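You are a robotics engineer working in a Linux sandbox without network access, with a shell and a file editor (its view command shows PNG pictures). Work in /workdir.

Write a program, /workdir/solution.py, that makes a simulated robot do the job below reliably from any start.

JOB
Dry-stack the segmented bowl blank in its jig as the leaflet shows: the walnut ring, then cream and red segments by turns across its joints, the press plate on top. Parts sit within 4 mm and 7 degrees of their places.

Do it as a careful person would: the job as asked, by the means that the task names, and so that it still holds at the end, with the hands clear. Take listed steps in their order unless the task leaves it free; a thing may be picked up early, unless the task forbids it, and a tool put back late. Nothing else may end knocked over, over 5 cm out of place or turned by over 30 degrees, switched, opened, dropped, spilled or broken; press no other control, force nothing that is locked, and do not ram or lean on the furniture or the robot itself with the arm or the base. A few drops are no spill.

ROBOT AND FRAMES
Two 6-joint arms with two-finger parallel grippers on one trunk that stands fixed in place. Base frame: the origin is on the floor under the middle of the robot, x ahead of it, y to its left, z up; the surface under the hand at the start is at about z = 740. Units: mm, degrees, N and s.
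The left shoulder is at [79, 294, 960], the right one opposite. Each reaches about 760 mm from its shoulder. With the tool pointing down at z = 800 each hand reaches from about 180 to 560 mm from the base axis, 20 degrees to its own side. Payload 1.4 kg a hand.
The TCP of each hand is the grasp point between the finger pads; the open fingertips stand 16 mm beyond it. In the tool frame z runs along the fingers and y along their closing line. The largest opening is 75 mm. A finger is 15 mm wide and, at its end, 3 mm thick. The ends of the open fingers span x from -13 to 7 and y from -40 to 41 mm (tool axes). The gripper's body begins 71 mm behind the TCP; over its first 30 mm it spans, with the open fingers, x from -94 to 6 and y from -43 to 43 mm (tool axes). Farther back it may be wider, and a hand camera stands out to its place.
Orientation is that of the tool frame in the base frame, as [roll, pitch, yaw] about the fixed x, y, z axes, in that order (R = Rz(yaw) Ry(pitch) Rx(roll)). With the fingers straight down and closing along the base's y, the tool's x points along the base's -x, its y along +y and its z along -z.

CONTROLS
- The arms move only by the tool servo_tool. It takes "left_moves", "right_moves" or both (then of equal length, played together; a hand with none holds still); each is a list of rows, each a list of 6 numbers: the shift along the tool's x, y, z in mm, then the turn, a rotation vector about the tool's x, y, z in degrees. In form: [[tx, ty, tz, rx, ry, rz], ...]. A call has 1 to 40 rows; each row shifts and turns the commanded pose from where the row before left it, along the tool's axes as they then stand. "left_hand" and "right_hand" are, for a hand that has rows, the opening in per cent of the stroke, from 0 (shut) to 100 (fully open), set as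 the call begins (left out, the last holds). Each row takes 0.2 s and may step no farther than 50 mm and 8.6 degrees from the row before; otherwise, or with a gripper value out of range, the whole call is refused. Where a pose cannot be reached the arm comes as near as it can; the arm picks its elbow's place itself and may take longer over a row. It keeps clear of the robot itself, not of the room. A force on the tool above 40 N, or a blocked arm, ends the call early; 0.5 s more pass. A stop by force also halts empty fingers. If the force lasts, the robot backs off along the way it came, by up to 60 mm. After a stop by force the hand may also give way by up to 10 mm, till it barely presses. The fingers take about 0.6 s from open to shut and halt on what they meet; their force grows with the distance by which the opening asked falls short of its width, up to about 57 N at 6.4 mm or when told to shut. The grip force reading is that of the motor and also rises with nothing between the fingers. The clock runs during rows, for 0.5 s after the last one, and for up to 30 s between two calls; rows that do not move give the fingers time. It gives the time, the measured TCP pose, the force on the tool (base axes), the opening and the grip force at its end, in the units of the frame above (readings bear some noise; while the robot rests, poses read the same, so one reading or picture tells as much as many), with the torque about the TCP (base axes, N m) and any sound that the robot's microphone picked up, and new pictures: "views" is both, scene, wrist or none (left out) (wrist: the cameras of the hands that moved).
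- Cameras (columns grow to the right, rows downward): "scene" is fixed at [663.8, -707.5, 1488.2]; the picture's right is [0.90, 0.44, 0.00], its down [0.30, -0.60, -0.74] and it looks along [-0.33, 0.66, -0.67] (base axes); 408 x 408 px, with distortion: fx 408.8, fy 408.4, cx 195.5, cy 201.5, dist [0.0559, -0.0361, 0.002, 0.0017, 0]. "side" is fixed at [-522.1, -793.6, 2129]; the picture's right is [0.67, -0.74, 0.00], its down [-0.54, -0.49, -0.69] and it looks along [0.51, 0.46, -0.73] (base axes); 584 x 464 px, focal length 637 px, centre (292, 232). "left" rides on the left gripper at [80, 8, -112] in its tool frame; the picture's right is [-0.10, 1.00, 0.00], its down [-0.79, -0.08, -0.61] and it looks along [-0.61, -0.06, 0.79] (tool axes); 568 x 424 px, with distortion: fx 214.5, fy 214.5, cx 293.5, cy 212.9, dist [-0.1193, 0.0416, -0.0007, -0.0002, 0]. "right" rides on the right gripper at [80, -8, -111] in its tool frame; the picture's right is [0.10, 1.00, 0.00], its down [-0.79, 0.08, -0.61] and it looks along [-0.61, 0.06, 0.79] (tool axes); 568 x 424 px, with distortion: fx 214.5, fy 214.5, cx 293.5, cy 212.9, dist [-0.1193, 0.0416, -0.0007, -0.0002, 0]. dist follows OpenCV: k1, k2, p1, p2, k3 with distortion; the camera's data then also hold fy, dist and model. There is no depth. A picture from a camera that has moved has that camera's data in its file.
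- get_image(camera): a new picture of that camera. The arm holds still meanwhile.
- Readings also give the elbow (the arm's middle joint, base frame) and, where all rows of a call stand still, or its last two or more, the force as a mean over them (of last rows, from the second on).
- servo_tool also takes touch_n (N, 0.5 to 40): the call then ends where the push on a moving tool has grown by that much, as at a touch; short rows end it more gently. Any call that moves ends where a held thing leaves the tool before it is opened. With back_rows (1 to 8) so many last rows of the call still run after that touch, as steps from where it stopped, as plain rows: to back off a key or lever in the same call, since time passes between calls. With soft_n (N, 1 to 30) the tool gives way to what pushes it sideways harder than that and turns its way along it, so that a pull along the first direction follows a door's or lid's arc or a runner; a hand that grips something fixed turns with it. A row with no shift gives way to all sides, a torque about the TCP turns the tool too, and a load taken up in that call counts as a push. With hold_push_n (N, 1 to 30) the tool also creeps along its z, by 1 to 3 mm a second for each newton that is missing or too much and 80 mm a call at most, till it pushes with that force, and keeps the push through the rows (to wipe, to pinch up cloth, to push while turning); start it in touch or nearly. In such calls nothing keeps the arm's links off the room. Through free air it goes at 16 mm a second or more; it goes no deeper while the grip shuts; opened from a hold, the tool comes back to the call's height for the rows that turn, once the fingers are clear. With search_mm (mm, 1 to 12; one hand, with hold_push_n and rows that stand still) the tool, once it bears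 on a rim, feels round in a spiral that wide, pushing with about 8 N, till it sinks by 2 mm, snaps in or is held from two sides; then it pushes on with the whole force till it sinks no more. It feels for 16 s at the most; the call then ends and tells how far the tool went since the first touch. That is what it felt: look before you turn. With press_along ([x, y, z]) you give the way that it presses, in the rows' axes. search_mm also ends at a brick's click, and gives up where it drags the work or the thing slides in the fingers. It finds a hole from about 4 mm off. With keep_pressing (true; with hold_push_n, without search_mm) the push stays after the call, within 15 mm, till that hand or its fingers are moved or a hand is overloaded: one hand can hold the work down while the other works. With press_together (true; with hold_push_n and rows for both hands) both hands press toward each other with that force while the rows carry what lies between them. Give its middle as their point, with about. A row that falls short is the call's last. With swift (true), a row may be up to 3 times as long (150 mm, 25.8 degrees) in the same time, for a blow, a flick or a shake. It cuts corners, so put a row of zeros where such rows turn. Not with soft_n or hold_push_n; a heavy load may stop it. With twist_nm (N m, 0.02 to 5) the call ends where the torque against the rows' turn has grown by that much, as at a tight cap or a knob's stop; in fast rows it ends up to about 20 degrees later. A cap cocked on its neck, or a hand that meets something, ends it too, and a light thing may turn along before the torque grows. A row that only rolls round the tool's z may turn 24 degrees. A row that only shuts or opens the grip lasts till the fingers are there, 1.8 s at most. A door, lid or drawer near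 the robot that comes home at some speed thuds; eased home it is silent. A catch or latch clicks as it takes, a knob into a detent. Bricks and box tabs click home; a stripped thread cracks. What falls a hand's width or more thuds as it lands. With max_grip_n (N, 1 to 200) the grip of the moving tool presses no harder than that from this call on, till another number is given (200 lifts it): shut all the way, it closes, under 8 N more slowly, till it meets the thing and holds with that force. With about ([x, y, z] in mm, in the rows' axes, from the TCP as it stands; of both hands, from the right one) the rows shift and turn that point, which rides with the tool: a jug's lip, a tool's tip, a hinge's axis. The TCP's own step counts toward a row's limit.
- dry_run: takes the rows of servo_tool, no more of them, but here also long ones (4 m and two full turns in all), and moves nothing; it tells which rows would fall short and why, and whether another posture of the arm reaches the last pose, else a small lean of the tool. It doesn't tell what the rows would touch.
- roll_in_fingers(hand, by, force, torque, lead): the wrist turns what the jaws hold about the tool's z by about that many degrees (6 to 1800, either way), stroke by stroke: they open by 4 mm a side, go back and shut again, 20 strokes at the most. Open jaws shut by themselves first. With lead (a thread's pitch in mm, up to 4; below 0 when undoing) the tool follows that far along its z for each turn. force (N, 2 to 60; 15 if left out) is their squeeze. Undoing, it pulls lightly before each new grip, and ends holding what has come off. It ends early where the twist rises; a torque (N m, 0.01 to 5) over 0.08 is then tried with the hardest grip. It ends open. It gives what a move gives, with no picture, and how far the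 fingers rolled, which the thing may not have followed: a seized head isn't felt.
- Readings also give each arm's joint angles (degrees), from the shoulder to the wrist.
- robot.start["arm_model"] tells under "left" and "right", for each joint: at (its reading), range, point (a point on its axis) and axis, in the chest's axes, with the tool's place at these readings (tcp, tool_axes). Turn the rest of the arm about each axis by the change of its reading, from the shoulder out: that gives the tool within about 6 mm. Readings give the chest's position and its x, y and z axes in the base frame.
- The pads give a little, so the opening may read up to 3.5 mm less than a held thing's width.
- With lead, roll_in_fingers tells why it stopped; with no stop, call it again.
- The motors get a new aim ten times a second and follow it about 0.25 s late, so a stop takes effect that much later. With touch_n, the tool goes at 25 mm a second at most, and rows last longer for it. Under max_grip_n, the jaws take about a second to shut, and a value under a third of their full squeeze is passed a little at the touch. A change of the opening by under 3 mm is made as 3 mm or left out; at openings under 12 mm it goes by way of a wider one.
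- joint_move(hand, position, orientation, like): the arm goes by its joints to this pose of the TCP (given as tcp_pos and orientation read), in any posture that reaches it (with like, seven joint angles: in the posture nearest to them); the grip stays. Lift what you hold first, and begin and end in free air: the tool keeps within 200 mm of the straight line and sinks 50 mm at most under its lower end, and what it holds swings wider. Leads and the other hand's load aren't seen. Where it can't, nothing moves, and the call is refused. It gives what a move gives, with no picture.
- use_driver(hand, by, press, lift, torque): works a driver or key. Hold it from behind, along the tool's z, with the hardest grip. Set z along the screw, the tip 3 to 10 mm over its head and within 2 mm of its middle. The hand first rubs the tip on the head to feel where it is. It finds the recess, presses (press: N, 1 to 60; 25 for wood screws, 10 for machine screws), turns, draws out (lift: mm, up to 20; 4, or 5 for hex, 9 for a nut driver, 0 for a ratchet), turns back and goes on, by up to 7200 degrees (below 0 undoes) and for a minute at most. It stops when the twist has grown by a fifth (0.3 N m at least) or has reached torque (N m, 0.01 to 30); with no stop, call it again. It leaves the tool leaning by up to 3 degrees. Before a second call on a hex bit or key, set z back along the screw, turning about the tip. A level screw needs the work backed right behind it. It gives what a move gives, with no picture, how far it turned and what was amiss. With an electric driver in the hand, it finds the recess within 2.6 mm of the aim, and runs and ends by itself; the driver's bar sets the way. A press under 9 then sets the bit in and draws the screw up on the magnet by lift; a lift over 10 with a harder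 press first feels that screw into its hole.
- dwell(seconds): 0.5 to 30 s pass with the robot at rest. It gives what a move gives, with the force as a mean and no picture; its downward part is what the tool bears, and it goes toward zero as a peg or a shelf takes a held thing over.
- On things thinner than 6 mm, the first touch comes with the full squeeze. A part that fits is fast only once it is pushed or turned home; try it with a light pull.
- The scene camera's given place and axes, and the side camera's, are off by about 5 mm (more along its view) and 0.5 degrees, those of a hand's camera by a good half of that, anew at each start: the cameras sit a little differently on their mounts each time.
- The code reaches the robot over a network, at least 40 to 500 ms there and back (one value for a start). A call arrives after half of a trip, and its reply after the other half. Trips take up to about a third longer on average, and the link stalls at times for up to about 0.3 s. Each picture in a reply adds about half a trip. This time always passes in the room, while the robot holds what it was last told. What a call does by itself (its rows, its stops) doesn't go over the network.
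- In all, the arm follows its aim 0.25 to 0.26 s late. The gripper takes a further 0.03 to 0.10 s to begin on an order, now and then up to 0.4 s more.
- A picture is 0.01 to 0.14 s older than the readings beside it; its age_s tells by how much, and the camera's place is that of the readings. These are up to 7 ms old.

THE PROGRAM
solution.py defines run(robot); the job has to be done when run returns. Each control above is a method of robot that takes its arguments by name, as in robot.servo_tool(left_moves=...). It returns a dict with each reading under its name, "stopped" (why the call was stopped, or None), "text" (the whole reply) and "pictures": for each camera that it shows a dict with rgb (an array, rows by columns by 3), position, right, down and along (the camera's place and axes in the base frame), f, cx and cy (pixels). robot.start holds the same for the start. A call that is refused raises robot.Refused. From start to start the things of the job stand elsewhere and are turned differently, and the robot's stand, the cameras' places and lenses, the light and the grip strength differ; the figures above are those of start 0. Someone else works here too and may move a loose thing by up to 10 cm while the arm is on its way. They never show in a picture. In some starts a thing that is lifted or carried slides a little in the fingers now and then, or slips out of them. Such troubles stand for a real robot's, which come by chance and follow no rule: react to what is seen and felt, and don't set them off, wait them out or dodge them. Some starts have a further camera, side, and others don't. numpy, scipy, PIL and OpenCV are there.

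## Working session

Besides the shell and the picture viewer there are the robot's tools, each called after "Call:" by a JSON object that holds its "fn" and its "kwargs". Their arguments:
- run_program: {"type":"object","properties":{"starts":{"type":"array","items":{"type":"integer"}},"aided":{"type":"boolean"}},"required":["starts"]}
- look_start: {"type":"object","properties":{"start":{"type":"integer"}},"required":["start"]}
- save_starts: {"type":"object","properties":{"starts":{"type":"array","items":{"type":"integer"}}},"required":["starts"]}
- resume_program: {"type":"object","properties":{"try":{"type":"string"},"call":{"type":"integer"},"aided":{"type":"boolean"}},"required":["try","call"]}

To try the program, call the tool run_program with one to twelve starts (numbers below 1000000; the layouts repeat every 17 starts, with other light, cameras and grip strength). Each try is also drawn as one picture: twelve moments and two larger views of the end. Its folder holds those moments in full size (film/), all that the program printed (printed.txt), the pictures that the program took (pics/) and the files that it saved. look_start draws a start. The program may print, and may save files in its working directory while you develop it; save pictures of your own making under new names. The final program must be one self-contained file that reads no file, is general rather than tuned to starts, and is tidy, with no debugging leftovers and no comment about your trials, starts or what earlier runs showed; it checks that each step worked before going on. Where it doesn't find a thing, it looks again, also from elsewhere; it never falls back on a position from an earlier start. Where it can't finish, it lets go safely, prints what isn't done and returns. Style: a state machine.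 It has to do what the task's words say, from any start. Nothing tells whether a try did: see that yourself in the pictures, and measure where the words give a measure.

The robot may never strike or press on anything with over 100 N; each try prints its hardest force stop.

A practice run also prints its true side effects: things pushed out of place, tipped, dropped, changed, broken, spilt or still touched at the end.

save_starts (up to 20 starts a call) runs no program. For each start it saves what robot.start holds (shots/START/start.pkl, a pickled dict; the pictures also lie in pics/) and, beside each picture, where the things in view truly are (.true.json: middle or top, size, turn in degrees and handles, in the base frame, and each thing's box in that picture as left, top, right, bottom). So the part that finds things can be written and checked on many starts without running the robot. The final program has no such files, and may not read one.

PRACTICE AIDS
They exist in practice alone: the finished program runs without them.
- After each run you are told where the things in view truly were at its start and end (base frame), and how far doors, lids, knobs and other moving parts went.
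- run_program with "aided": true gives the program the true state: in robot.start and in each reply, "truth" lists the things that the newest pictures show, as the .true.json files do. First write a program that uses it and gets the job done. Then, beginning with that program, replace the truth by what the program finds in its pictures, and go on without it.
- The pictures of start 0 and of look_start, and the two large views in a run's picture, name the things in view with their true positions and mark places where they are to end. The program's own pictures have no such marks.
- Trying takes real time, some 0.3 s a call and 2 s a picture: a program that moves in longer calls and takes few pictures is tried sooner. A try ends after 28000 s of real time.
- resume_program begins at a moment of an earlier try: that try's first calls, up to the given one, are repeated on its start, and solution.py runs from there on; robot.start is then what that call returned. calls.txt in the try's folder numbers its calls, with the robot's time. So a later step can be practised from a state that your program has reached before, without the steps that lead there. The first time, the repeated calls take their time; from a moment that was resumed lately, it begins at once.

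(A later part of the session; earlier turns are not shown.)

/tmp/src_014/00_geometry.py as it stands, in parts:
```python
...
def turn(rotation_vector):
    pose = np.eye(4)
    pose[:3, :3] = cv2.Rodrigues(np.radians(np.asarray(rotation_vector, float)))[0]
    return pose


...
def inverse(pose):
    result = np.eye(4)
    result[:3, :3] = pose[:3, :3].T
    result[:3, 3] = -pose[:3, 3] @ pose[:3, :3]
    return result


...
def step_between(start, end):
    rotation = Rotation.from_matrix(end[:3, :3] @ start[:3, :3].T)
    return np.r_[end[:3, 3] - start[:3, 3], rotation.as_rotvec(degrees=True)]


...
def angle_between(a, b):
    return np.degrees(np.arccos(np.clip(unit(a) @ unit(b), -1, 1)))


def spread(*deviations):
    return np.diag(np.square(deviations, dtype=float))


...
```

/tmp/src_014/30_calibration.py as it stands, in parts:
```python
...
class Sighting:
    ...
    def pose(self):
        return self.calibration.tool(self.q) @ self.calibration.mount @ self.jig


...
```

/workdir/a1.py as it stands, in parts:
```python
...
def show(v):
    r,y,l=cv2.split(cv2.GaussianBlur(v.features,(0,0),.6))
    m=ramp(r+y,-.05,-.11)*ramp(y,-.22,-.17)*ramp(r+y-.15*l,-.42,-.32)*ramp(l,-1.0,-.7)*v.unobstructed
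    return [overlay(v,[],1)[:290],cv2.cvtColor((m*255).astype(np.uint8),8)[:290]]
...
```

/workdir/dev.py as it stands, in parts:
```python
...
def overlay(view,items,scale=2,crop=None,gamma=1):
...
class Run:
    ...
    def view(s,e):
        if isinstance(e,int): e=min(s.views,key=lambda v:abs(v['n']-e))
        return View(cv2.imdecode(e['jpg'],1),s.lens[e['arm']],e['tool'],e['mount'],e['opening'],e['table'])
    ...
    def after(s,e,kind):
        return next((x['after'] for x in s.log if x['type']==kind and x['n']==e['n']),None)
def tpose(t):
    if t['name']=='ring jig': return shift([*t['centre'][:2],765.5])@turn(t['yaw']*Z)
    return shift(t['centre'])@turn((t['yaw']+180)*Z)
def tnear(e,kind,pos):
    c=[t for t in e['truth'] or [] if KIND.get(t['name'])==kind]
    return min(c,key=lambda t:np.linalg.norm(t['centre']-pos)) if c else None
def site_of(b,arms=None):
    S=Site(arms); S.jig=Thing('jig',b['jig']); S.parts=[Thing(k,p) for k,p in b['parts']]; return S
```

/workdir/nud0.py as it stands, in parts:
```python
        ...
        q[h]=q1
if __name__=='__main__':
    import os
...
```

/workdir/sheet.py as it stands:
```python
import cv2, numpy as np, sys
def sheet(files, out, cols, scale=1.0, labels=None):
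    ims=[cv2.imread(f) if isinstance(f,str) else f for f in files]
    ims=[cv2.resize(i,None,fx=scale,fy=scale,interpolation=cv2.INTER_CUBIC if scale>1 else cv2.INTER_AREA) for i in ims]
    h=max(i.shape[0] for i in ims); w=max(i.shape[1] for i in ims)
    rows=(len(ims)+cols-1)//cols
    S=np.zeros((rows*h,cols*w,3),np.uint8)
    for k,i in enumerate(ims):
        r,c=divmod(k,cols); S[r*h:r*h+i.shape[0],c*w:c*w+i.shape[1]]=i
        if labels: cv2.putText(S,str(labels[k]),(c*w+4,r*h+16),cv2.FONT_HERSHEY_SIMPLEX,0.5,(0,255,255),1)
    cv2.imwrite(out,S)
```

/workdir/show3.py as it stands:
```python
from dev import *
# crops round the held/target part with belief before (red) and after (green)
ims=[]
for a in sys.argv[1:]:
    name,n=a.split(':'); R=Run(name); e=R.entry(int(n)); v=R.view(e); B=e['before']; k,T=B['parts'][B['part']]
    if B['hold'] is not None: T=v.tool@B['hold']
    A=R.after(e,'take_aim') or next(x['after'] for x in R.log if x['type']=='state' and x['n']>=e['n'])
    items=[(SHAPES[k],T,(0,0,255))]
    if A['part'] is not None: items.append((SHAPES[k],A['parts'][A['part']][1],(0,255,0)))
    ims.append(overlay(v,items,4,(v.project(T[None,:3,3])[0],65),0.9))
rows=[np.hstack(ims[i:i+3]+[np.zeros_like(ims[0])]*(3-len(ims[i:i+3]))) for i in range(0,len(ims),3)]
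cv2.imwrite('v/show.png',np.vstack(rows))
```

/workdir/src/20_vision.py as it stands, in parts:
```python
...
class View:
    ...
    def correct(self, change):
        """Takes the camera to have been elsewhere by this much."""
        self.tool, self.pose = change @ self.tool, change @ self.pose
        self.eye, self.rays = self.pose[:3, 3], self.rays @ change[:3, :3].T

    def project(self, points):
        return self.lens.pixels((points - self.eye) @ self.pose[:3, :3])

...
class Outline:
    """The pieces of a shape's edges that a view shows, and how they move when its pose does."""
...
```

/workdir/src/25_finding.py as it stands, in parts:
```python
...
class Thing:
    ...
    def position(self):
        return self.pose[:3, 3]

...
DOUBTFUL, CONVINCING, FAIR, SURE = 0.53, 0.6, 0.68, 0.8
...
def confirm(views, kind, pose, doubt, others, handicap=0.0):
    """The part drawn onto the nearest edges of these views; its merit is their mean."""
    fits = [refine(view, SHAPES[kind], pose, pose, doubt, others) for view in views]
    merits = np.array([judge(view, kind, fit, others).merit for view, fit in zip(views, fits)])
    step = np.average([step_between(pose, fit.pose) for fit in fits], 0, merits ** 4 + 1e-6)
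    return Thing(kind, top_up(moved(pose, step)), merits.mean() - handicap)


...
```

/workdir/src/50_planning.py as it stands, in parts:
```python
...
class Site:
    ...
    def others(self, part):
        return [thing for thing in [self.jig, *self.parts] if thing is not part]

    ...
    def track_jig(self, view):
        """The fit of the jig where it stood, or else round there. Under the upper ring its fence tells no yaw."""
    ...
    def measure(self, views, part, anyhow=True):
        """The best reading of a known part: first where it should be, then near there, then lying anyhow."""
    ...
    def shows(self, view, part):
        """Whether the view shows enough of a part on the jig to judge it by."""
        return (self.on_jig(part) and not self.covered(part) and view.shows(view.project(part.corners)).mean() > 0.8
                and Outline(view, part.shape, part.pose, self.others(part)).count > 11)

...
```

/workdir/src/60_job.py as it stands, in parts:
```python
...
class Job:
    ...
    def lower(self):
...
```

View /workdir/v/show.png

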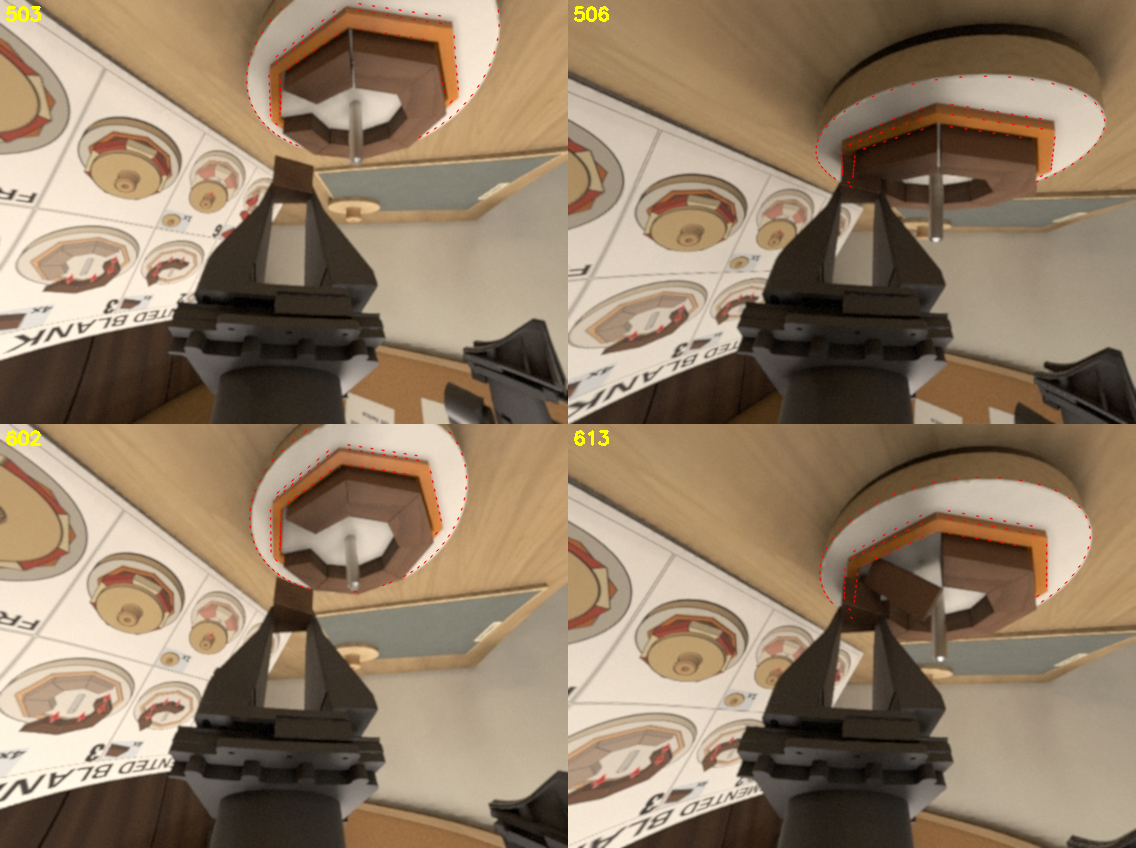

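```bash
cd /workdir && cat > aim0.py <<'E'
from dev import *
import os
rows=[]
for name in sorted(os.listdir('runs')):
    if name[:3] not in sys.argv[1:] or not os.path.exists(f'runs/{name}/log.pkl'): continue
    R=Run(name)
    for e in R.views:
        if e['state'] not in('fit_segment',) or not e['truth']: continue
        B=R.after(e,'take_aim')
        if not B or B['hold'] is None or B['part'] is None: continue
        T=e['tool']; k=B['parts'][B['part']][0]; P=T@B['hold']; t=tnear(e,k,P[:3,3]); J=tnear(e,'jig',T[:3,3])
        if not(t and J) or np.linalg.norm(t['centre']-P[:3,3])>12: continue
        J=tpose(J); J=J@turn(-45*round(step_between(B['jig'],J)[5]/45)*Z)
        tr=step_between(np.eye(4),inverse(J@inverse(B['jig'])@B['goal'])@tpose(t)); be=step_between(np.eye(4),inverse(B['goal'])@P)
        G=inverse(B['hold']); s=np.sign(G[0,0]) # tool x along part x?
        lean=np.degrees(np.arctan2(G[2,0],abs(G[0,0])))  # + : camera side raised
        d=tr-be; rows.append((lean,d[0]*s,d[1],d[2],d[5],k=='walnut',int(name[-2:].strip('t')),e['n']))
rows=np.array(rows)
for w in(1,0):
  for l in range(-40,41,10):
    r=rows[(abs(rows[:,0]-l)<5)&(rows[:,5]==w)]
    if len(r): print('wal' if w else 'top',l,len(r),'mean',r[:,1:5].mean(0),'sd',r[:,1:5].std(0),'max x',np.abs(r[:,1]).max().round(1))
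print(rows[np.hypot(rows[:,1],rows[:,2])>2.2].round(1))
E
python aim0.py 015 016
```

```text
wal -40 1 mean [ 3.2  -0.31  2.39  0.05] sd [0. 0. 0. 0.] max x 3.2
wal -30 6 mean [ 3.92  0.8   2.2  -0.5 ] sd [2.3  0.73 0.63 0.48] max x 6.7
wal -20 6 mean [ 1.71  0.6   2.96 -0.07] sd [0.62 0.74 0.89 0.46] max x 2.3
wal -10 31 mean [ 0.78 -0.06  0.73  0.08] sd [1.13 0.34 1.18 0.66] max x 2.7
wal 0 90 mean [0.84 0.   1.3  0.07] sd [0.57 0.36 0.81 0.46] max x 2.4
wal 10 2 mean [0.65 0.1  0.39 0.16] sd [0.34 0.28 0.21 0.05] max x 1.0
top -30 13 mean [ 1.85  0.17  1.   -0.13] sd [1.61 0.27 0.5  1.11] max x 4.8
top -20 12 mean [ 1.4  -0.03  2.    0.02] sd [1.1  0.38 0.93 0.74] max x 3.0
top -10 50 mean [1.02 0.07 1.32 0.17] sd [1.2  0.39 1.   0.54] max x 4.8
top 0 55 mean [ 0.26  0.12  0.84 -9.67] sd [ 0.6   0.37  0.73 40.8 ] max x 1.9
top 10 4 mean [ -0.13  -0.02   0.61 -89.22] sd [ 0.14  0.26  0.3  89.97] max x 0.3
top 20 2 mean [-0.39  0.05 -0.01 -0.56] sd [0.22 0.27 0.43 0.27] max x 0.6
[[-30.5   3.5  -0.1   1.8  -0.7   0.    0.  688. ]
 [-30.5   4.8   0.1   1.4  -1.6   0.    0.  704. ]
 [-29.2   4.6   0.5   1.8  -1.6   0.    0.  712. ]
 [ -7.7   2.4  -0.4   2.6   0.8   1.   11.  259. ]
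 [ -7.7   2.3   0.2   2.2   1.1   1.   11.  262. ]
 [-11.2   2.2  -0.1   1.3   0.1   0.   11.  418. ]
 [-31.4   2.2   0.2   1.    1.5   0.   11.  455. ]
 [-31.4   2.9   0.2   0.7   1.9   0.   11.  461. ]
 [-19.3   2.3  -0.1   2.5   0.1   1.   13.  268. ]
 [-19.6   2.3   0.5   2.7   0.7   1.   13.  296. ]
 [-18.5   2.1   0.6   2.6  -0.    1.   13.  319. ]
 [-21.    0.5   2.2   4.8  -0.5   1.   13.  358. ]
 [-40.    3.2  -0.3   2.4   0.    1.   13.  506. ]
 [-30.1   6.7   1.6   2.3  -1.3   1.   13.  556. ]
 [-32.1   5.8   0.9   2.5  -1.    1.   13.  613. ]
 [-30.4   5.3   1.9   3.3  -0.3   1.   13.  670. ]
 [-29.7   4.   -0.1   2.1  -0.3   1.   13.  721. ]
 [-10.    2.6   0.3   2.4   0.3   1.   15.  156. ]
 [ -9.6   2.7   0.7   2.5   0.7   1.   15.  163. ]
 [ -8.6   2.8  -0.5   2.1   0.3   0.   15.  494. ]
 [-18.7   3.   -0.    3.6  -0.9   0.    4.  626. ]
 [-18.7   2.8  -0.4   3.2  -0.4   0.    4.  629. ]
 [-18.6   2.5  -0.6   3.5  -0.2   0.    4.  635. ]
 [  1.    2.4   0.5   2.1   1.    1.    9.  103. ]
 [ -9.2   4.8  -0.1   4.    0.2   0.    9.  818. ]
 [ -9.4   4.5   0.4   3.9   0.7   0.    9.  822. ]
 [ -9.1   4.1  -0.5   4.3   0.1   0.    9.  832. ]
 [ -1.2  -1.9   1.2   1.7  -0.2   0.    9.  910. ]]
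```

```bash
cd /workdir && python an1.py 016_start9 450 458; python an1.py 016_start9 622 632;  python an1.py 016_start9 810 819; python an1.py 016_start9 890 916 | cut -c1-120; python show3.py 016_start9:455 016_start9:628 016_start9:815 016_start9:818 016_start9:899 016_start9:910
```

```text
450 grip 7 [ 200.8 -118.3  774.4] dq [ 0.6  4.2  2.6 -6.8 -0.1  0.9] Fz -1 
451 grip 6 [ 200.5 -118.4  774.7] dq [-0.1 -0.  -0.   0.1 -0.2  0.1] Fz 0 
452 grip 7 [ 206.  -119.   799.7] dq [-0.5 -4.4 -2.2  6.5  0.7 -0.8] Fz 0 
453 carry 8 [-255.1   60.5   49.     9.6   -1.2   -9.2] dq [-0.1 -8.6 -5.6 13.9  0.1 -0.2] Fz -1 
454 carry 18 [ 1.  -1.2 49.2 -0.3 -0.4 -0.3] dq [ 19.2  49.2 -76.8  20.7   9.7   9.4] Fz 2 
   aim [ 1.  -1.2 49.2 -0.3 -0.4 -0.3] true [-0.4 -2.5 46.5 -0.5] q [ 64.  54.  51.  67.  86. -25.]
456 carry 17 [ 2.9 -0.1 81.   0.  -0.3 -0.1] dq [-18.3 -30.8  53.1 -22.2   7.   41.2] Fz 0 
   aim [ 1.3 -0.1 81.4 -1.8  4.3  2.8] true [ 5.  -1.8 79.4 -0.2] q [ 46.  24. 104.  45.  93.  16.]
458 set_a 8 [-1.6  0.7 20.3  0.1  0.3  0. ] dq [ -0.    3.2  11.9 -19.3  -0.1   2.9] Fz 0 
622 grip 6 [272.6 158.5 814.6] dq [ 0.1  5.8  3.1 -8.2 -0.   0.1] Fz -1 
623 grip 7 [274.3 157.6 789.7] dq [-0.   5.   2.1 -7.2 -0.1  0.1] Fz 1 
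624 grip 6 [274.3 157.5 789.7] dq [ 0.   0.  -0.   0.  -0.  -0.1] Fz -1 
625 grip 7 [275.  156.5 815.2] dq [ 0.2 -4.9 -2.3  6.8  0.   0.1] Fz -1 
626 carry 7 [ 37.1 -24.   64.7   0.2   0.7 134.3] dq [-0.1 -5.5 -5.3 10.5  0.  -0.1] Fz 0 
627 carry 33 [-0.3 -0.  64.3  0.1  0.2 -0. ] dq [  19.2   11.9  -12.8    1.4   -0.5 -115.1] Fz 0 
   aim [-0.3 -0.  64.3  0.1  0.2 -0. ] true [  10.2    0.7   64.5 -179. ] q [ 45.  10. 122.  42.  88. -22.]
629 carry 21 [ 0.1  0.9 83.2 -0.3 -0.1  0.2] dq [  9.4  28.4 -42.2  13.3  -0.1 -73. ] Fz -2 
   aim [ 0.1  0.9 83.2 -0.3 -0.1  0.2] true [  11.3    1.    81.2 -179.3] q [ 54.  38.  80.  55.  88. -95.]
631 set_a 9 [-0.2  0.9 21.8  0.1  0.   0.2] dq [  0.1   5.3   5.7 -10.6  -0.1  -0. ] Fz 0 
632 set_a 9 [ 0.6  0.5  1.  -0.  -0.1  0.1] dq [-0.   2.2  1.3 -3.6  0.1 -0.1] Fz 1 
810 grip 7 [ 316.8 -197.2  767.7] dq [ 0.1  4.1  1.6 -6.1 -0.   0.1] Fz -1 
811 grip 6 [ 317.  -197.4  767.8] dq [-0.1 -0.  -0.   0.   0.   0. ] Fz 0 
812 grip 7 [ 317.4 -196.4  792.6] dq [ 0.1 -4.1 -1.8  6.1  0.   0. ] Fz 0 
813 carry 8 [-237.   181.8   47.    -0.6   -0.7  -52.2] dq [-0.2 -8.3 -5.8 13.8 -0.  -0.1] Fz -1 
814 carry 18 [-0.4 -0.6 48.8 -0.4 -0.3 -0.1] dq [ 38.   36.6 -57.5  22.9  -0.8 -14.3] Fz -1 
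   aim [-1.3 -1.6 49.3 -0.3  0.6 -0.3] true [-3.3 -1.2 50.5  0.5] q [ 61.  47.  65.  67.  80. -74.]
816 fit_s 6 [ 0.1  8.5 20.   0.   0.1  0. ] dq [ 0.4 -0.5  7.7 -7.1 -0.6  0.1] Fz -1 
817 fit_s 7 [ 0.2  8.1  5.6 -0.4  0.   0. ] dq [ 0.   0.8  2.  -3.2  0.   0. ] Fz 0 
   aim [ 2.8  8.8  2.5 -1.  -1.4  0.3] true [-2.   8.7  6.5  0.5] q [ 62.  48.  74.  57.  79. -74.]
819 fit_s 2 [-1.5 10.3  2.9 -0.7 -0.3 -0. ] dq [-0.1 -0.  -0.   0.6  1.   0.2] Fz -1 
890 grip 7 [ 367.  -153.7  768.7] dq [ 0.   3.3  1.6 -5.  -0.1 -0.1] Fz -2 
891 grip 6 [ 367.6 -153.5  768.8] dq [ 0.  -0.   0.  -0.2  0.1 -0. ] Fz 1 
892 grip 7 [ 368.1 -153.9  794.7] dq [-0.2 -3.5 -1.5  4.9 -0.1 -0.3] Fz -1 
893 carry 8 [ 176.4  192.9   47.5    1.4   -0.  -132. ] dq [-0.  -6.6 -4.8 11.2  0.1 -0.1] Fz 0 
894 carry 31 [ 1.5  0.3 46.8 -0.1 -0.   0.1] dq [  29.6   38.2  -66.3   13.5   -9.4 -102.7] Fz 1 
   aim [ 2.4  1.4 45.   0.  -0.4 -0.2] true [ 3.   2.4 46.5  0.5] q [52. 62. 38. 73. 91.  7.]
896 fit_s 6 [-1.2  8.6 25.2  0.1  0.6  0.1] dq [-0.7 -0.9  6.2 -6.3 -0.  -1. ] Fz 1 
897 fit_s 2 [ 0.8  8.8 19.   0.2 -0.1  0.1] dq [ 0.   0.6  0.2 -0.1  0.   0. ] Fz 0 
898 fit_s 2 [-0.1  9.  21.2  0.2  0.2  0.1] dq [-0.  -0.2 -0.  -0.   0.  -0. ] Fz 0 
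899 fit_s 8 [-0.9  8.9  4.9 -0.1  0.3  0.1] dq [-0.1  0.6  2.6 -3.3 -0.3  0. ] Fz 0 
   aim [ 0.1  7.3  5.6 -0.7 -0.3  0.1] true [-0.5  7.3  6.5  0.5] q [52. 62. 47. 63. 91.  6.]
901 fit_s 2 [-0.1  9.1  5.7 -0.  -0.2  0. ] dq [ 0.  -0.   0.1 -0.   0.7  0. ] Fz 0 
902 fit_s 2 [-0.1  9.2  5.7 -0.  -0.2  0. ] dq [-0. -0.  0. -0. -0. -0.] Fz 1 
903 fit_s 2 [-0.   8.6  5.7 -0.1 -0.2 -0.2] dq [ 0.  -0.   0.  -0.  -0.1  0.2] Fz 1 
904 fit_s 2 [-0.1  9.1  5.7  0.  -0.2  0.3] dq [-0.   0.  -0.   0.   0.  -0.5] Fz 0 
905 fit_s 2 [-0.1  9.1  5.7 -0.  -0.2  0.1] dq [-0.   0.  -0.   0.   0.   0.2] Fz 0 
906 fit_s 2 [ 0.   8.9  5.7 -0.  -0.2  0.1] dq [ 0.  -0.   0.1 -0.   0.   0. ] Fz 0 
907 fit_s 2 [ 0.1  8.5  5.7  0.  -0.2  0.2] dq [ 0.  -0.   0.  -0.  -0.  -0.1] Fz 0 
908 fit_s 5 [ 0.3  3.4  5.4 -0.  -0.1 -0.1] dq [ 0.6  0.  -0.  -0.1  0.1  0.8] Fz 0 
909 fit_s 2 [-0.2 -0.8  5.6 -1.4 -0.  -0.3] dq [-0.  -0.1  0.2 -0.3 -1.3  0.5] Fz 0 
   aim [ 0.7 -0.2  4.8 -0.6  9.8  0.7] true [-1.2  0.9  6.5  0.5] q [52. 62. 47. 62. 90.  7.]
911 fit_s 6 [ 22.    2.9 -10.    0.   -0.4  -0. ] dq [ -0.3  14.7 -25.1  20.7  -0.6   0.3] Fz -1 
912 fit_s 0 [ 8.5  1.   1.8 -0.3  3.1  0. ] dq [ 0.  -1.7  0.2 -2.1  0.1  0. ] Fz 5 
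913 carry 7 [106.8 -63.1  77.1  -2.2   1.2 105.2] dq [ -0.1 -10.2  11.5  -0.3  -0.1  -0.1] Fz -1 
914 carry 27 [-0.2 -2.  81.6 -0.4  0.2  0. ] dq [-16.  -36.   63.6 -24.5   1.9  89.1] Fz -1 
   aim [-2.7 -1.4 79.2 -1.6 -6.9 -0.3] true [-1.  -5.  83.3 -0.3] q [36. 29. 97. 56. 91. 96.]
916 set_a 8 [ 0.7 -1.9 22.1 -0.4  0.   0.1] dq [ 3.8  7.5  1.4 -6.5  6.7  3.5] Fz 0 
```

```bash
cd /workdir && python show3.py 016_start9:455 016_start9:628 016_start9:815 016_start9:818 016_start9:900 016_start9:910 && echo ok
```

```text
ok
```

View /workdir/v/show.png

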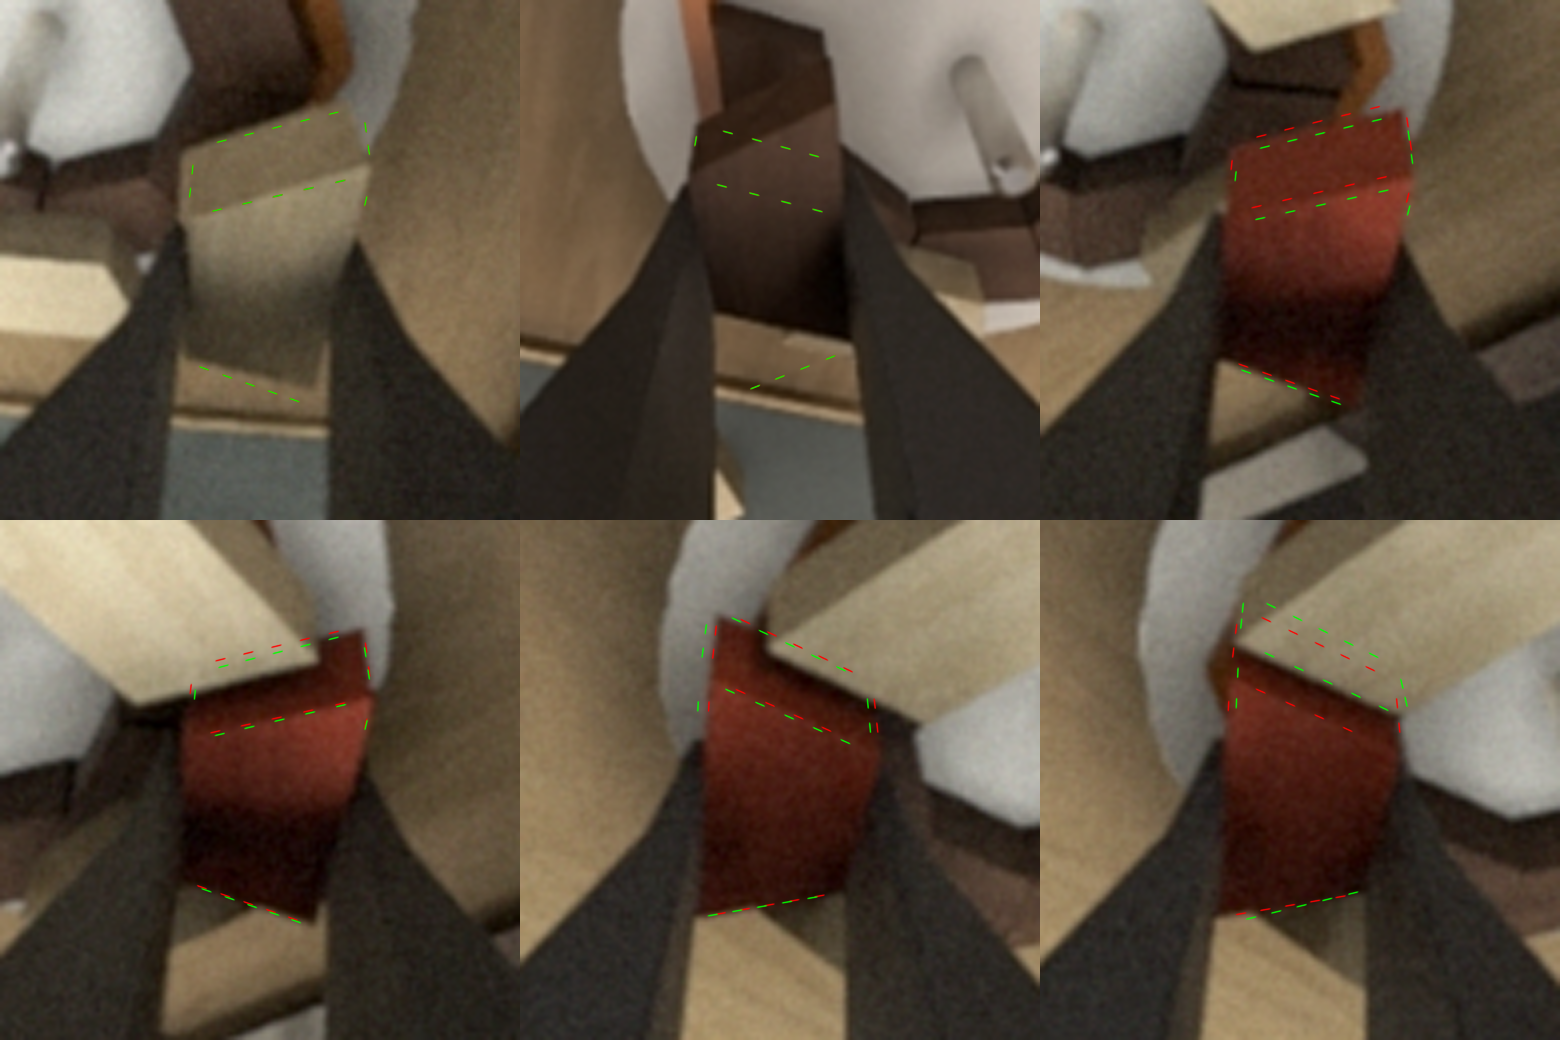

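```bash
cd /workdir && cat > slip0.py <<'E'
from dev import *
import os
for name in sorted(os.listdir('runs')):
    if name[:3] not in sys.argv[1:] or not os.path.exists(f'runs/{name}/log.pkl'): continue
    R=Run(name); H=None; rows=[]; out=[]
    for e in R.log:
        if e['type']=='state' and e['name']=='grip': H=e['after']['hold']; 
        if e['type']=='view' and e['before']['hold'] is not None and e['truth'] and H is not None:
            B=e['before']; k=B['parts'][B['part']][0]; P=e['tool']@H; t=tnear(e,k,P[:3,3])
            if not t: continue
            d=(t['centre']-P[:3,3])@e['tool'][:3,:3]; dt=t['tilt']-angle_between(P[:3,2],Z)
            rows.append([*d,dt])
            if np.linalg.norm(d)>4.5 or 3<abs(dt)<170: out.append(f"{e['n']}:{d.round(0)},{dt:.0f}")
    rows=np.array(rows); print(name,len(rows),np.median(rows,0),*out)
E
python slip0.py 011 014 015 016
```

```text
011_start0 32 [ 0.62 -0.26 -0.18  0.41]
011_start12 36 [ 0.12  0.48 -0.5   0.1 ]
014_start0 91 [-0.32 -0.3   1.05  0.4 ] 353:[3. 1. 4.],-0 364:[4. 2. 3.],1 366:[4. 1. 3.],-0 634:[-5. -0.  2.],0 795:[-0.  1.  3.],4 801:[-1.  1.  3.],4 805:[1. 1. 3.],3 817:[-2. -1.  3.],4 900:[-3.  0.  6.],-0 922:[-2. -1.  7.],1 971:[-2. -1.  7.],1 981:[-2. -0.  7.],-1 990:[-2. -0.  7.],-1 998:[-2. -0.  7.],-1 1016:[-2.  0.  6.],2 1195:[-1. -1.  7.],1
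014_start1 72 [ 0.5   0.09 -0.32  0.55] 99:[ 2. -1.  6.],2 105:[ 1. -0.  5.],1 111:[1. 0. 6.],1 383:[-1. -1. -2.],109 497:[-1.  1.  5.],2 516:[-3. -0.  6.],-0 535:[-2. -1.  4.],13 540:[-1. -0.  4.],13 649:[-1.  1.  5.],0 653:[-3. -0.  4.],0 657:[-2. -0.  4.],0 666:[-3. -0.  4.],-0 952:[-2.  1.  6.],2 964:[-3.  1.  6.],0 968:[-3.  0.  6.],1 977:[-4.  1.  5.],1
014_start12 69 [0.07 0.31 0.14 0.05] 503:[-3.  0.  8.],2 506:[-2.  0.  8.],2 509:[-4. -1.  8.],0 528:[-3.  1. 10.],1 545:[-2.  0.  5.],-0 548:[-4.  0.  5.],1 550:[-4.  1.  5.],0 552:[-4.  0.  4.],1 677:[1. 1. 6.],-0 680:[0. 1. 7.],0 684:[-0.  2.  6.],-0 697:[-0.  0.  6.],-0 845:[-3.  1.  8.],-0
014_start15 81 [-0.21 -0.38 -0.82 -0.04] 340:[-3.  1.  6.],-0 357:[-2.  0.  2.],12 360:[-3.  1.  2.],-10 362:[-3.  1.  2.],-10 481:[-2.  1.  5.],1 487:[-2. -1.  4.],4 562:[-2.  0.  0.],4 566:[-3. -1.  1.],5 570:[-3. -1.  0.],5 618:[-4. -1.  3.],-0 824:[-4. -0.  5.],-0 939:[0. 0. 5.],0 942:[ 0. -1.  5.],-2 960:[ 0. -0.  5.],1 972:[-3. -2.  5.],-1 1015:[-4. -0.  9.],1
015_start0 85 [ 0.72 -0.52  0.05  0.38] 425:[13. -2.  8.],2 536:[ 329. -114.   25.],-0 542:[ 323. -126.  -19.],-1 547:[-129. -301.  103.],-0 625:[ 61. -55.  37.],-0 629:[ 54. -64.  -3.],-1 631:[ 53. -55.  -5.],-0 682:[ 3. -0. -4.],1 712:[ 4. -1. -3.],-0 868:[-68.  21.  58.],-0 1165:[ 59. -54.  37.],-0 1168:[ 51. -64.  -3.],-1 1171:[ 52. -56.  -4.],-1 1173:[ 52. -54.  -3.],-2
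015_start11 72 [ 1.02  0.43 -2.09  0.37] 204:[ 4. -0. -3.],0 206:[ 4. -0. -3.],0 255:[ 4.  0. -5.],2 259:[ 4. -0. -6.],0 262:[ 4.  1. -5.],-1 320:[ 4. -0.  3.],1 528:[280.  16. -13.],90 532:[264.  10. -58.],88 534:[264.  20. -50.],89 602:[ -81. -162.   62.],-0 673:[-40. -54.  54.],-0 683:[-51. -65.  13.],-1 687:[-50. -55.  12.],-1
015_start12 54 [0.34 0.02 0.11 0.28] 539:[62. 50. 38.],-0 549:[54. 61. -4.],-0 554:[54. 52. -6.],-0 640:[54. 53. 44.],-0 643:[53. 63.  7.],-0 646:[-54.  53.   5.],-0
016_start13 43 [ 1.11  0.08 -2.68  0.32] 292:[ 4. -0. -3.],0 296:[ 4.  0. -3.],-0 319:[ 4.  1. -3.],0 358:[-5. -3. -6.],1 552:[ 2.  1. -5.],0 556:[ 3. -1. -5.],-1 559:[ 2. -1. -4.],2 602:[ 2. -0. -5.],1 613:[ 2. -1. -5.],-1 659:[ 0.  1. -5.],2 670:[ 1. -1. -5.],-1
016_start15 57 [ 0.59 -0.74 -1.52  0.26] 153:[ 2. -0. -5.],1 156:[ 1. -0. -5.],-1 163:[ 1.  0. -5.],0 214:[-0. -1. -5.],0 242:[ 1.  1. -5.],1 696:[64. 52. 39.],-1 703:[54. 62. -5.],-0 707:[55. 53. -4.],-2
016_start4 65 [0.64 0.3  0.13 0.05] 489:[-2. -1. -2.],6 544:[ 47. 208.  83.],-1 547:[ 47. 198.  40.],-0 549:[ 44. 198.  41.],-0 555:[ 44. 208.  37.],-1 587:[ 45. 208.  81.],-0 590:[ 47. 199.  41.],-0 598:[ 45. 198.  43.],-1 603:[ 45. 207.  38.],-1
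016_start9 95 [ 0.89  0.08 -0.39  0.37] 275:[1. 0. 1.],10 280:[0. 1. 2.],17 455:[ 1. -1.  3.],8 457:[1. 1. 2.],8 628:[13. -1. -0.],1 630:[ 9. -2.  1.],-0 1149:[ 60. -55.  36.],-0 1159:[ 55. -63.  -3.],-1 1170:[ 56. -54.  -4.],-1
```

```bash
cd /workdir && cat > ver0.py <<'E'
from dev import *
# replay a verify: merit of each shown part against the truth
def replay(R,n,draw=False):
    st=next(e for e in R.log if e['type']=='state' and e['name']=='verify' and e['n']==n)
    E=[e for e in R.views if e['state']=='verify' and e['n']<=n][-3:]
    S=site_of(E[0]['before']); V=[R.view(e) for e in E]; F=[S.track_jig(v) for v in V]
    if not all(F): print('jig lost'); return []
    for v,f in zip(V,F): v.correct(S.jig.pose@inverse(f.pose))
    J=tnear(E[0],'jig',S.jig.position); ims=[]; out=[]
    Jt=tpose(J); Jt=Jt@turn(45*round(step_between(Jt,S.jig.pose)[5]/45)*Z)
    for p in sorted(S.parts,key=lambda p:-p.position[2]):
        vs=[v for v in V if S.shows(v,p)]
        if not vs: continue
        f=S.measure(vs,p); rel=inverse(S.jig.pose)@f.pose; t=tnear(E[0],p.kind,(Jt@rel)[:3,3])
        err=(inverse(Jt)@tpose(t))[:2,3]-rel[:2,3] if t else np.zeros(2)
        each=[confirm([v],p.kind,f.pose,spread(1,1,.4,.4,.4,2),S.others(p)).merit for v in vs]
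        out.append((p.kind,f.merit,np.hypot(*err)))
        if draw: print(p.kind,rel[:3,3].round(1),'merit %.2f'%f.merit,np.round(each,2),[Outline(v,p.shape,f.pose,S.others(p)).count for v in vs],'err',err.round(1))
        if f.merit>DOUBTFUL: p.pose=f.pose
    if draw:
        for v in V: ims.append(overlay(v,[(p.shape,p.pose,(0,255,0),S.others(p)) for p in S.parts if S.shows(v,p)],4,(v.project(S.jig.position[None]+9*Z)[0],65),0.7))
    return ims if draw else out
if __name__=='__main__':
    rows=[np.hstack(replay(Run(a.split(':')[0]),int(a.split(':')[1]),True)) for a in sys.argv[1:]]
    cv2.imwrite('v/show.png',np.vstack(rows))
E
python ver0.py 016_start9:524 016_start15:865
```

```text
cream [ 19.7 -49.6  27.2] merit 0.86 [0.86] [47] err [ 0.5 -0.5]
cream [-50.1 -22.   27.2] merit 0.53 [0.06 0.7  0.82] [35, 35, 40] err [ 0.3 -1.3]
cream [49.3 20.9 26.7] merit 0.82 [0.78 0.92 0.78] [35, 43, 50] err [-0.6 -0.1]
cream [-21.3  48.8  27. ] merit 0.77 [0.86 0.77 0.68] [43, 43, 43] err [-0.3 -0.4]
plate [ 0.4  0.2 35.1] merit 0.89 [0.85 0.88 0.93] [89, 88, 86] err [0. 0.]
red [19.4 49.3 27. ] merit 0.64 [0.65 0.64] [28, 12] err [-1.1  1.2]
cream [ 20.4 -49.6  27. ] merit 0.70 [0.7] [15] err [-0.4  0.1]
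red [-20.1 -49.8  27. ] merit 0.89 [0.87] [28] err [-0.4 -0. ]
cream [50.3 22.3 27. ] merit 0.78 [0.78] [16] err [-0.3  0.8]
cream [-49.4 -21.3  26.9] merit 0.89 [0.84 0.94] [24, 28] err [ 0.2 -0.7]
cream [-21.9  49.3  27. ] merit 0.98 [0.98] [29] err [-0.1 -0.2]
red [-50.8  18.7  26.9] merit 0.87 [0.86 0.88] [13, 16] err [ 0.3 -0.3]
red [ 49.6 -22.8  27. ] merit 0.42 [0.42] [13] err [-70.1 -27. ]
```

View /workdir/v/show.png

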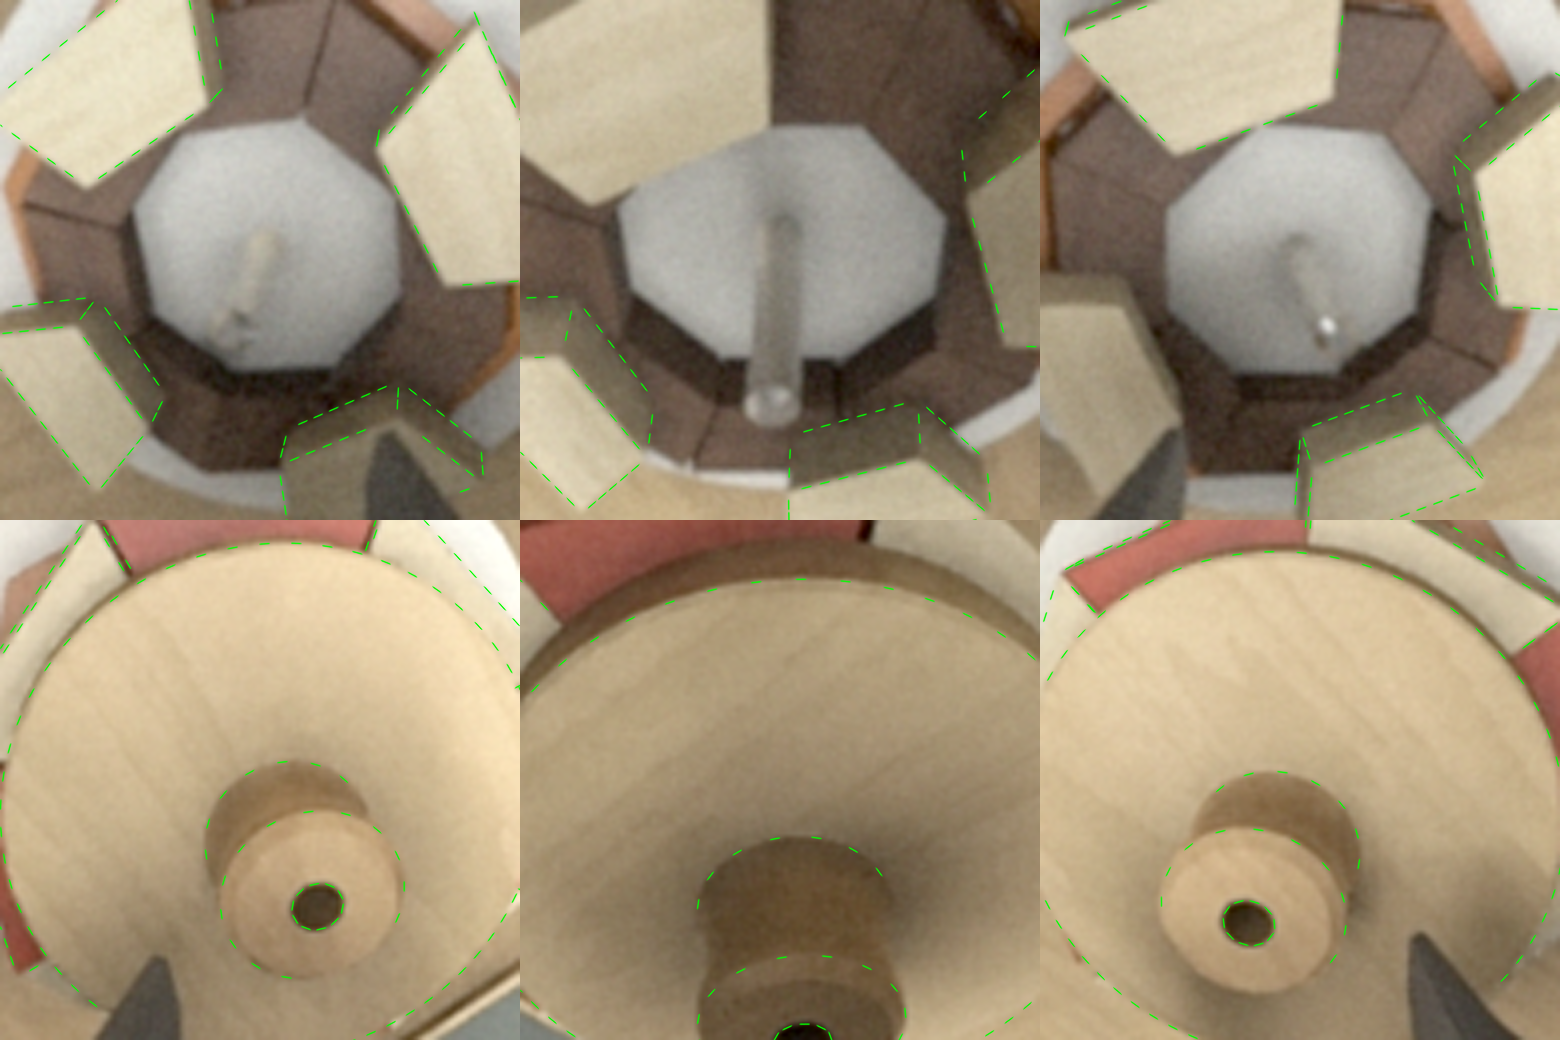

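```bash
cd /workdir && python - <<'E'
from dev import *
ims=[]
for name,ns in(('016_start9',(1250,1329,1367)),('016_start15',(752,)),('016_start9',(447,269))):
    R=Run(name)
    for n in ns:
        e=min((v for v in R.views if v['state']=='approach'),key=lambda v:abs(v['n']-n)); v=R.view(e); B=e['before']; k,T=B['parts'][B['part']]
        S=site_of(B); p=S.parts[B['part']]; f=S.measure([v],p); t=tnear(e,k,T[:3,3])
        print(name,e['n'],k,T[:3,3],'found',f.position,round(f.merit,2),round(f.tilt),'true',t['centre'],t['tilt'],'tool',e['tool'][:3,3],e['tool'][:3,2],e['q'])
        ims.append(overlay(v,[(p.shape,T,(0,0,255)),(p.shape,f.pose,(0,255,0))],3,(v.project(T[None,:3,3])[0],80),0.6))
cv2.imwrite('v/show.png',np.vstack([np.hstack(ims[:3]),np.hstack(ims[3:])]))
E
python an1.py 016_start15 748 758
```

```text
016_start9 1250 red [ 185.63 -202.69  751.01] found [ 183.77 -198.96  751.71] 0.14 19 true [184.0, -198.0, 756.0] 22 tool [ 188.9  -203.17  846.04] [-0.18 -0.03 -0.98] [ 29.48   7.27 132.5   53.52  86.36   6.02]
016_start9 1329 red [ 187.05 -203.39  751.83] found [ 188.18 -202.78  751.93] -0.07 22 true [184.0, -198.0, 756.0] 22 tool [ 186.33 -200.46  847.92] [-0.11 -0.17 -0.98] [ 35.7    7.16 131.9   54.88  94.44  17.16]
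016_start9 1367 red [ 185.54 -203.58  751.08] found [ 184.12 -199.62  751.38] 0.13 18 true [184.0, -198.0, 756.0] 22 tool [ 188.93 -204.6   845.11] [-0.18 -0.03 -0.98] [ 29.24   7.06 132.92  53.13  86.62   6.27]
016_start15 753 red [ 181.23 -206.7   757.34] found [ 182.07 -205.86  755.49] 0.9 1 true [183.0, -205.0, 758.0] 0 tool [ 201.29 -213.37  844.66] [-0.28  0.15 -0.95] [ 11.21   4.79 138.65  48.26  78.16  39.04]
016_start9 448 cream [ 200.34 -111.43  758.17] found [ 199.16 -113.87  760.41] 0.79 0 true [198.0, -111.0, 758.0] 0 tool [ 205.21 -112.79  850.42] [-0.14  0.2  -0.97] [ 46.19   7.22 127.07  45.84  76.02 -34.22]
016_start9 268 walnut [188.63 364.64 758.17] found [191.59 366.93 759.25] 0.84 0 true [193.0, 368.0, 758.0] 0 tool [198.07 362.62 848.25] [-0.38  0.05 -0.92] [-18.45   8.   134.99  51.5   98.67   2.5 ]
749 appro 11 [285.8 404.1 981.1] dq [ -4.8 -32.9  37.6  -4.7   0.3   0.2] Fz -1 
750 appro 3 [ 286.5 -405.7  980.5] dq [ 0.   0.1 -0.1 -0.   0.   0. ] Fz 0 
751 appro 16 [ 201.3 -213.2  844.8] dq [ 37.5   3.1  36.6 -24.7 -12.5  36.8] Fz 0 
752 appro 0 [ 201.3 -213.4  844.7] dq [-0.1 -0.   0.  -0.  -0.   0. ] Fz 0 
754 grip 7 [ 191.7 -211.7  797.8] dq [  1.2   7.8   6.1 -14.   -0.    1.3] Fz 0 
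755 grip 7 [ 191.6 -211.8  772. ] dq [ 0.   6.3  1.3 -7.7  0.  -0. ] Fz 0 
756 grip 6 [ 191.8 -211.8  772. ] dq [-0.  0. -0.  0.  0. -0.] Fz 0 
757 recov 14 [120.8  82.6  71.2  -8.5  -1.8  34. ] dq [ -0.  -15.8  -5.7  21.5   0.   -0. ] Fz 0 
758 verif 3 [ 193.7 -211.1  844.9] dq [ 0. -0.  0. -0. -0.  0.] Fz -2 
```

View /workdir/v/show.png

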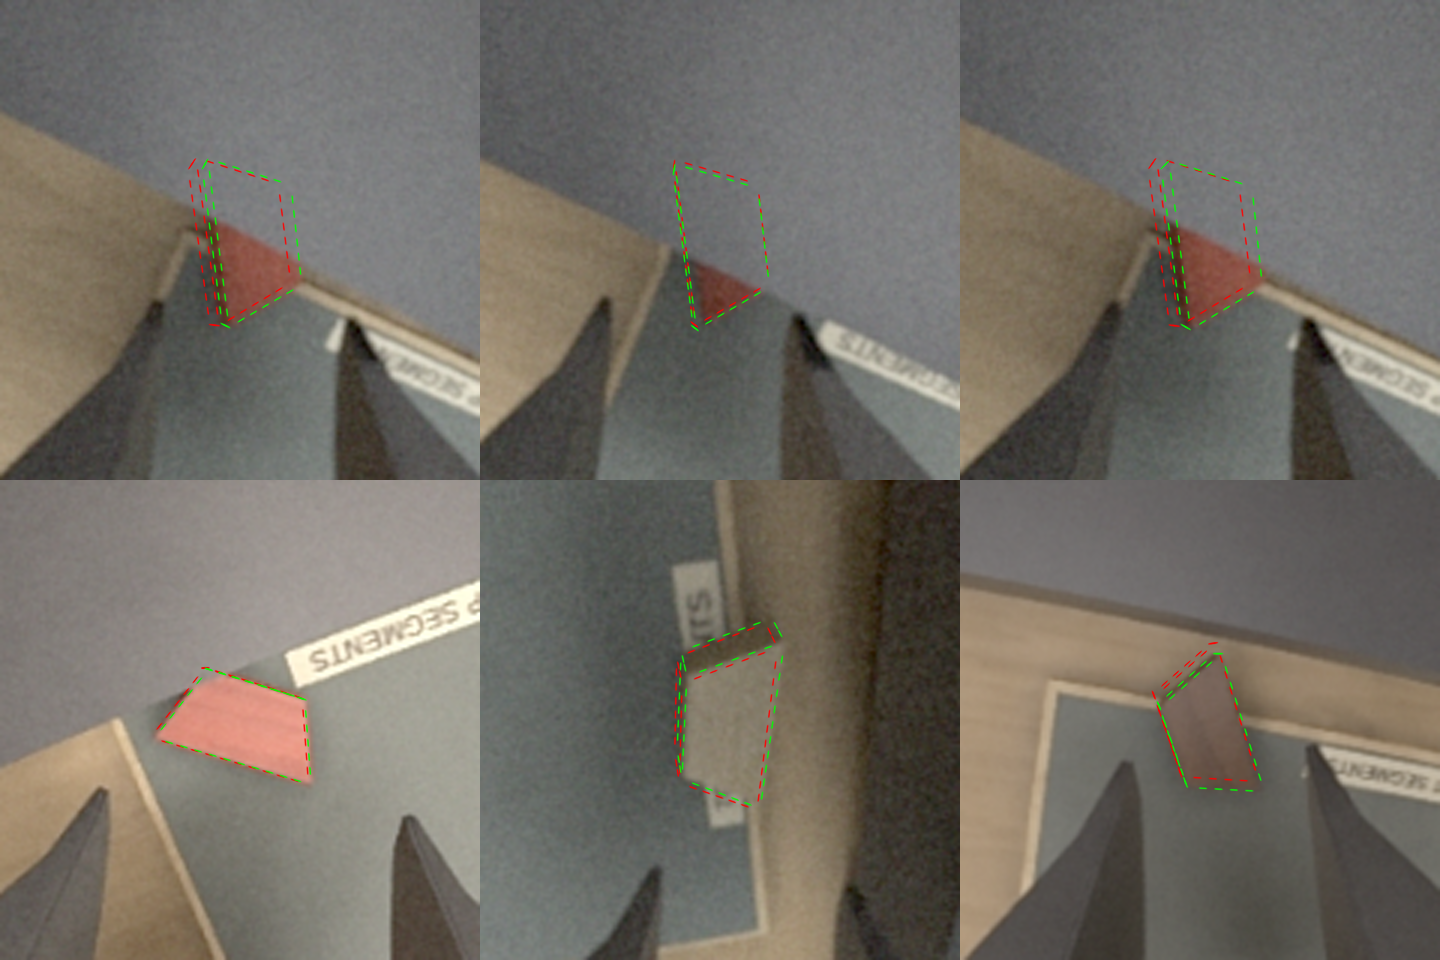

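```bash
cd /workdir && python - <<'E'
from dev import *
R=Run('016_start15')
for e in R.log:
    if e['type']=='call' and 754<=e['n']<=757: print(e['n'],e['r']['right_gripper_width'],e['r']['right_finger_force'],e['r']['text'][:0],{k:v for k,v in e['r'].items() if 'sound' in k})
    if e['type']=='view' and 745<=e['n']<=770: print(e['n'],[(t['centre'],t['yaw'],t['tilt']) for t in e['truth'] if t['name']=='padauk segment' and t['centre'][1]<-100])
import os
# where did things jump by themselves, and what was heard
for name in sorted(os.listdir('runs')):
    if name[:3] not in('015','016'): continue
    R=Run(name); out=[]
    for e in R.log:
        if e['type']=='call':
            s=[l for l in e['r']['text'].split('\n') if any(w in l.lower() for w in('sound','thud','heard','click'))]
            if s: out.append((e['n'],e['state'],s[0][:60]))
            if e['state']=='grip' and len(e['kw'].get('left_moves',e['kw'].get('right_moves',[])))==6 and 0 in (e['kw'].get('left_hand'),e['kw'].get('right_hand')):
                h='left' if 'left_moves' in e['kw'] else 'right'
                if e['r'][h+'_gripper_width']<15: out.append((e['n'],round(e['r']['time_s']),'empty'))
    print(name,out)
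E
```

```text
746 [([183.0, -205.0, 758.0], 52.0, 0)]
748 [([183.0, -205.0, 758.0], 52.0, 0)]
753 [([183.0, -205.0, 758.0], 52.0, 0)]
754 68.5 0.0  {}
755 68.5 0.1  {}
756 0.0 1.3  {}
757 0.0 1.0  {}
760 [([250.0, -195.0, 758.0], 62.0, 0)]
762 [([250.0, -195.0, 758.0], 62.0, 0)]
764 [([250.0, -195.0, 758.0], 62.0, 0)]
767 [([250.0, -195.0, 758.0], 62.0, 0)]
770 [([250.0, -195.0, 758.0], 62.0, 0)]
015_start0 [(281, 563, 'empty')]
015_start11 []
015_start12 []
016_start13 []
016_start15 [(756, 1381, 'empty')]
016_start4 [(236, 453, 'empty')]
016_start9 []
```

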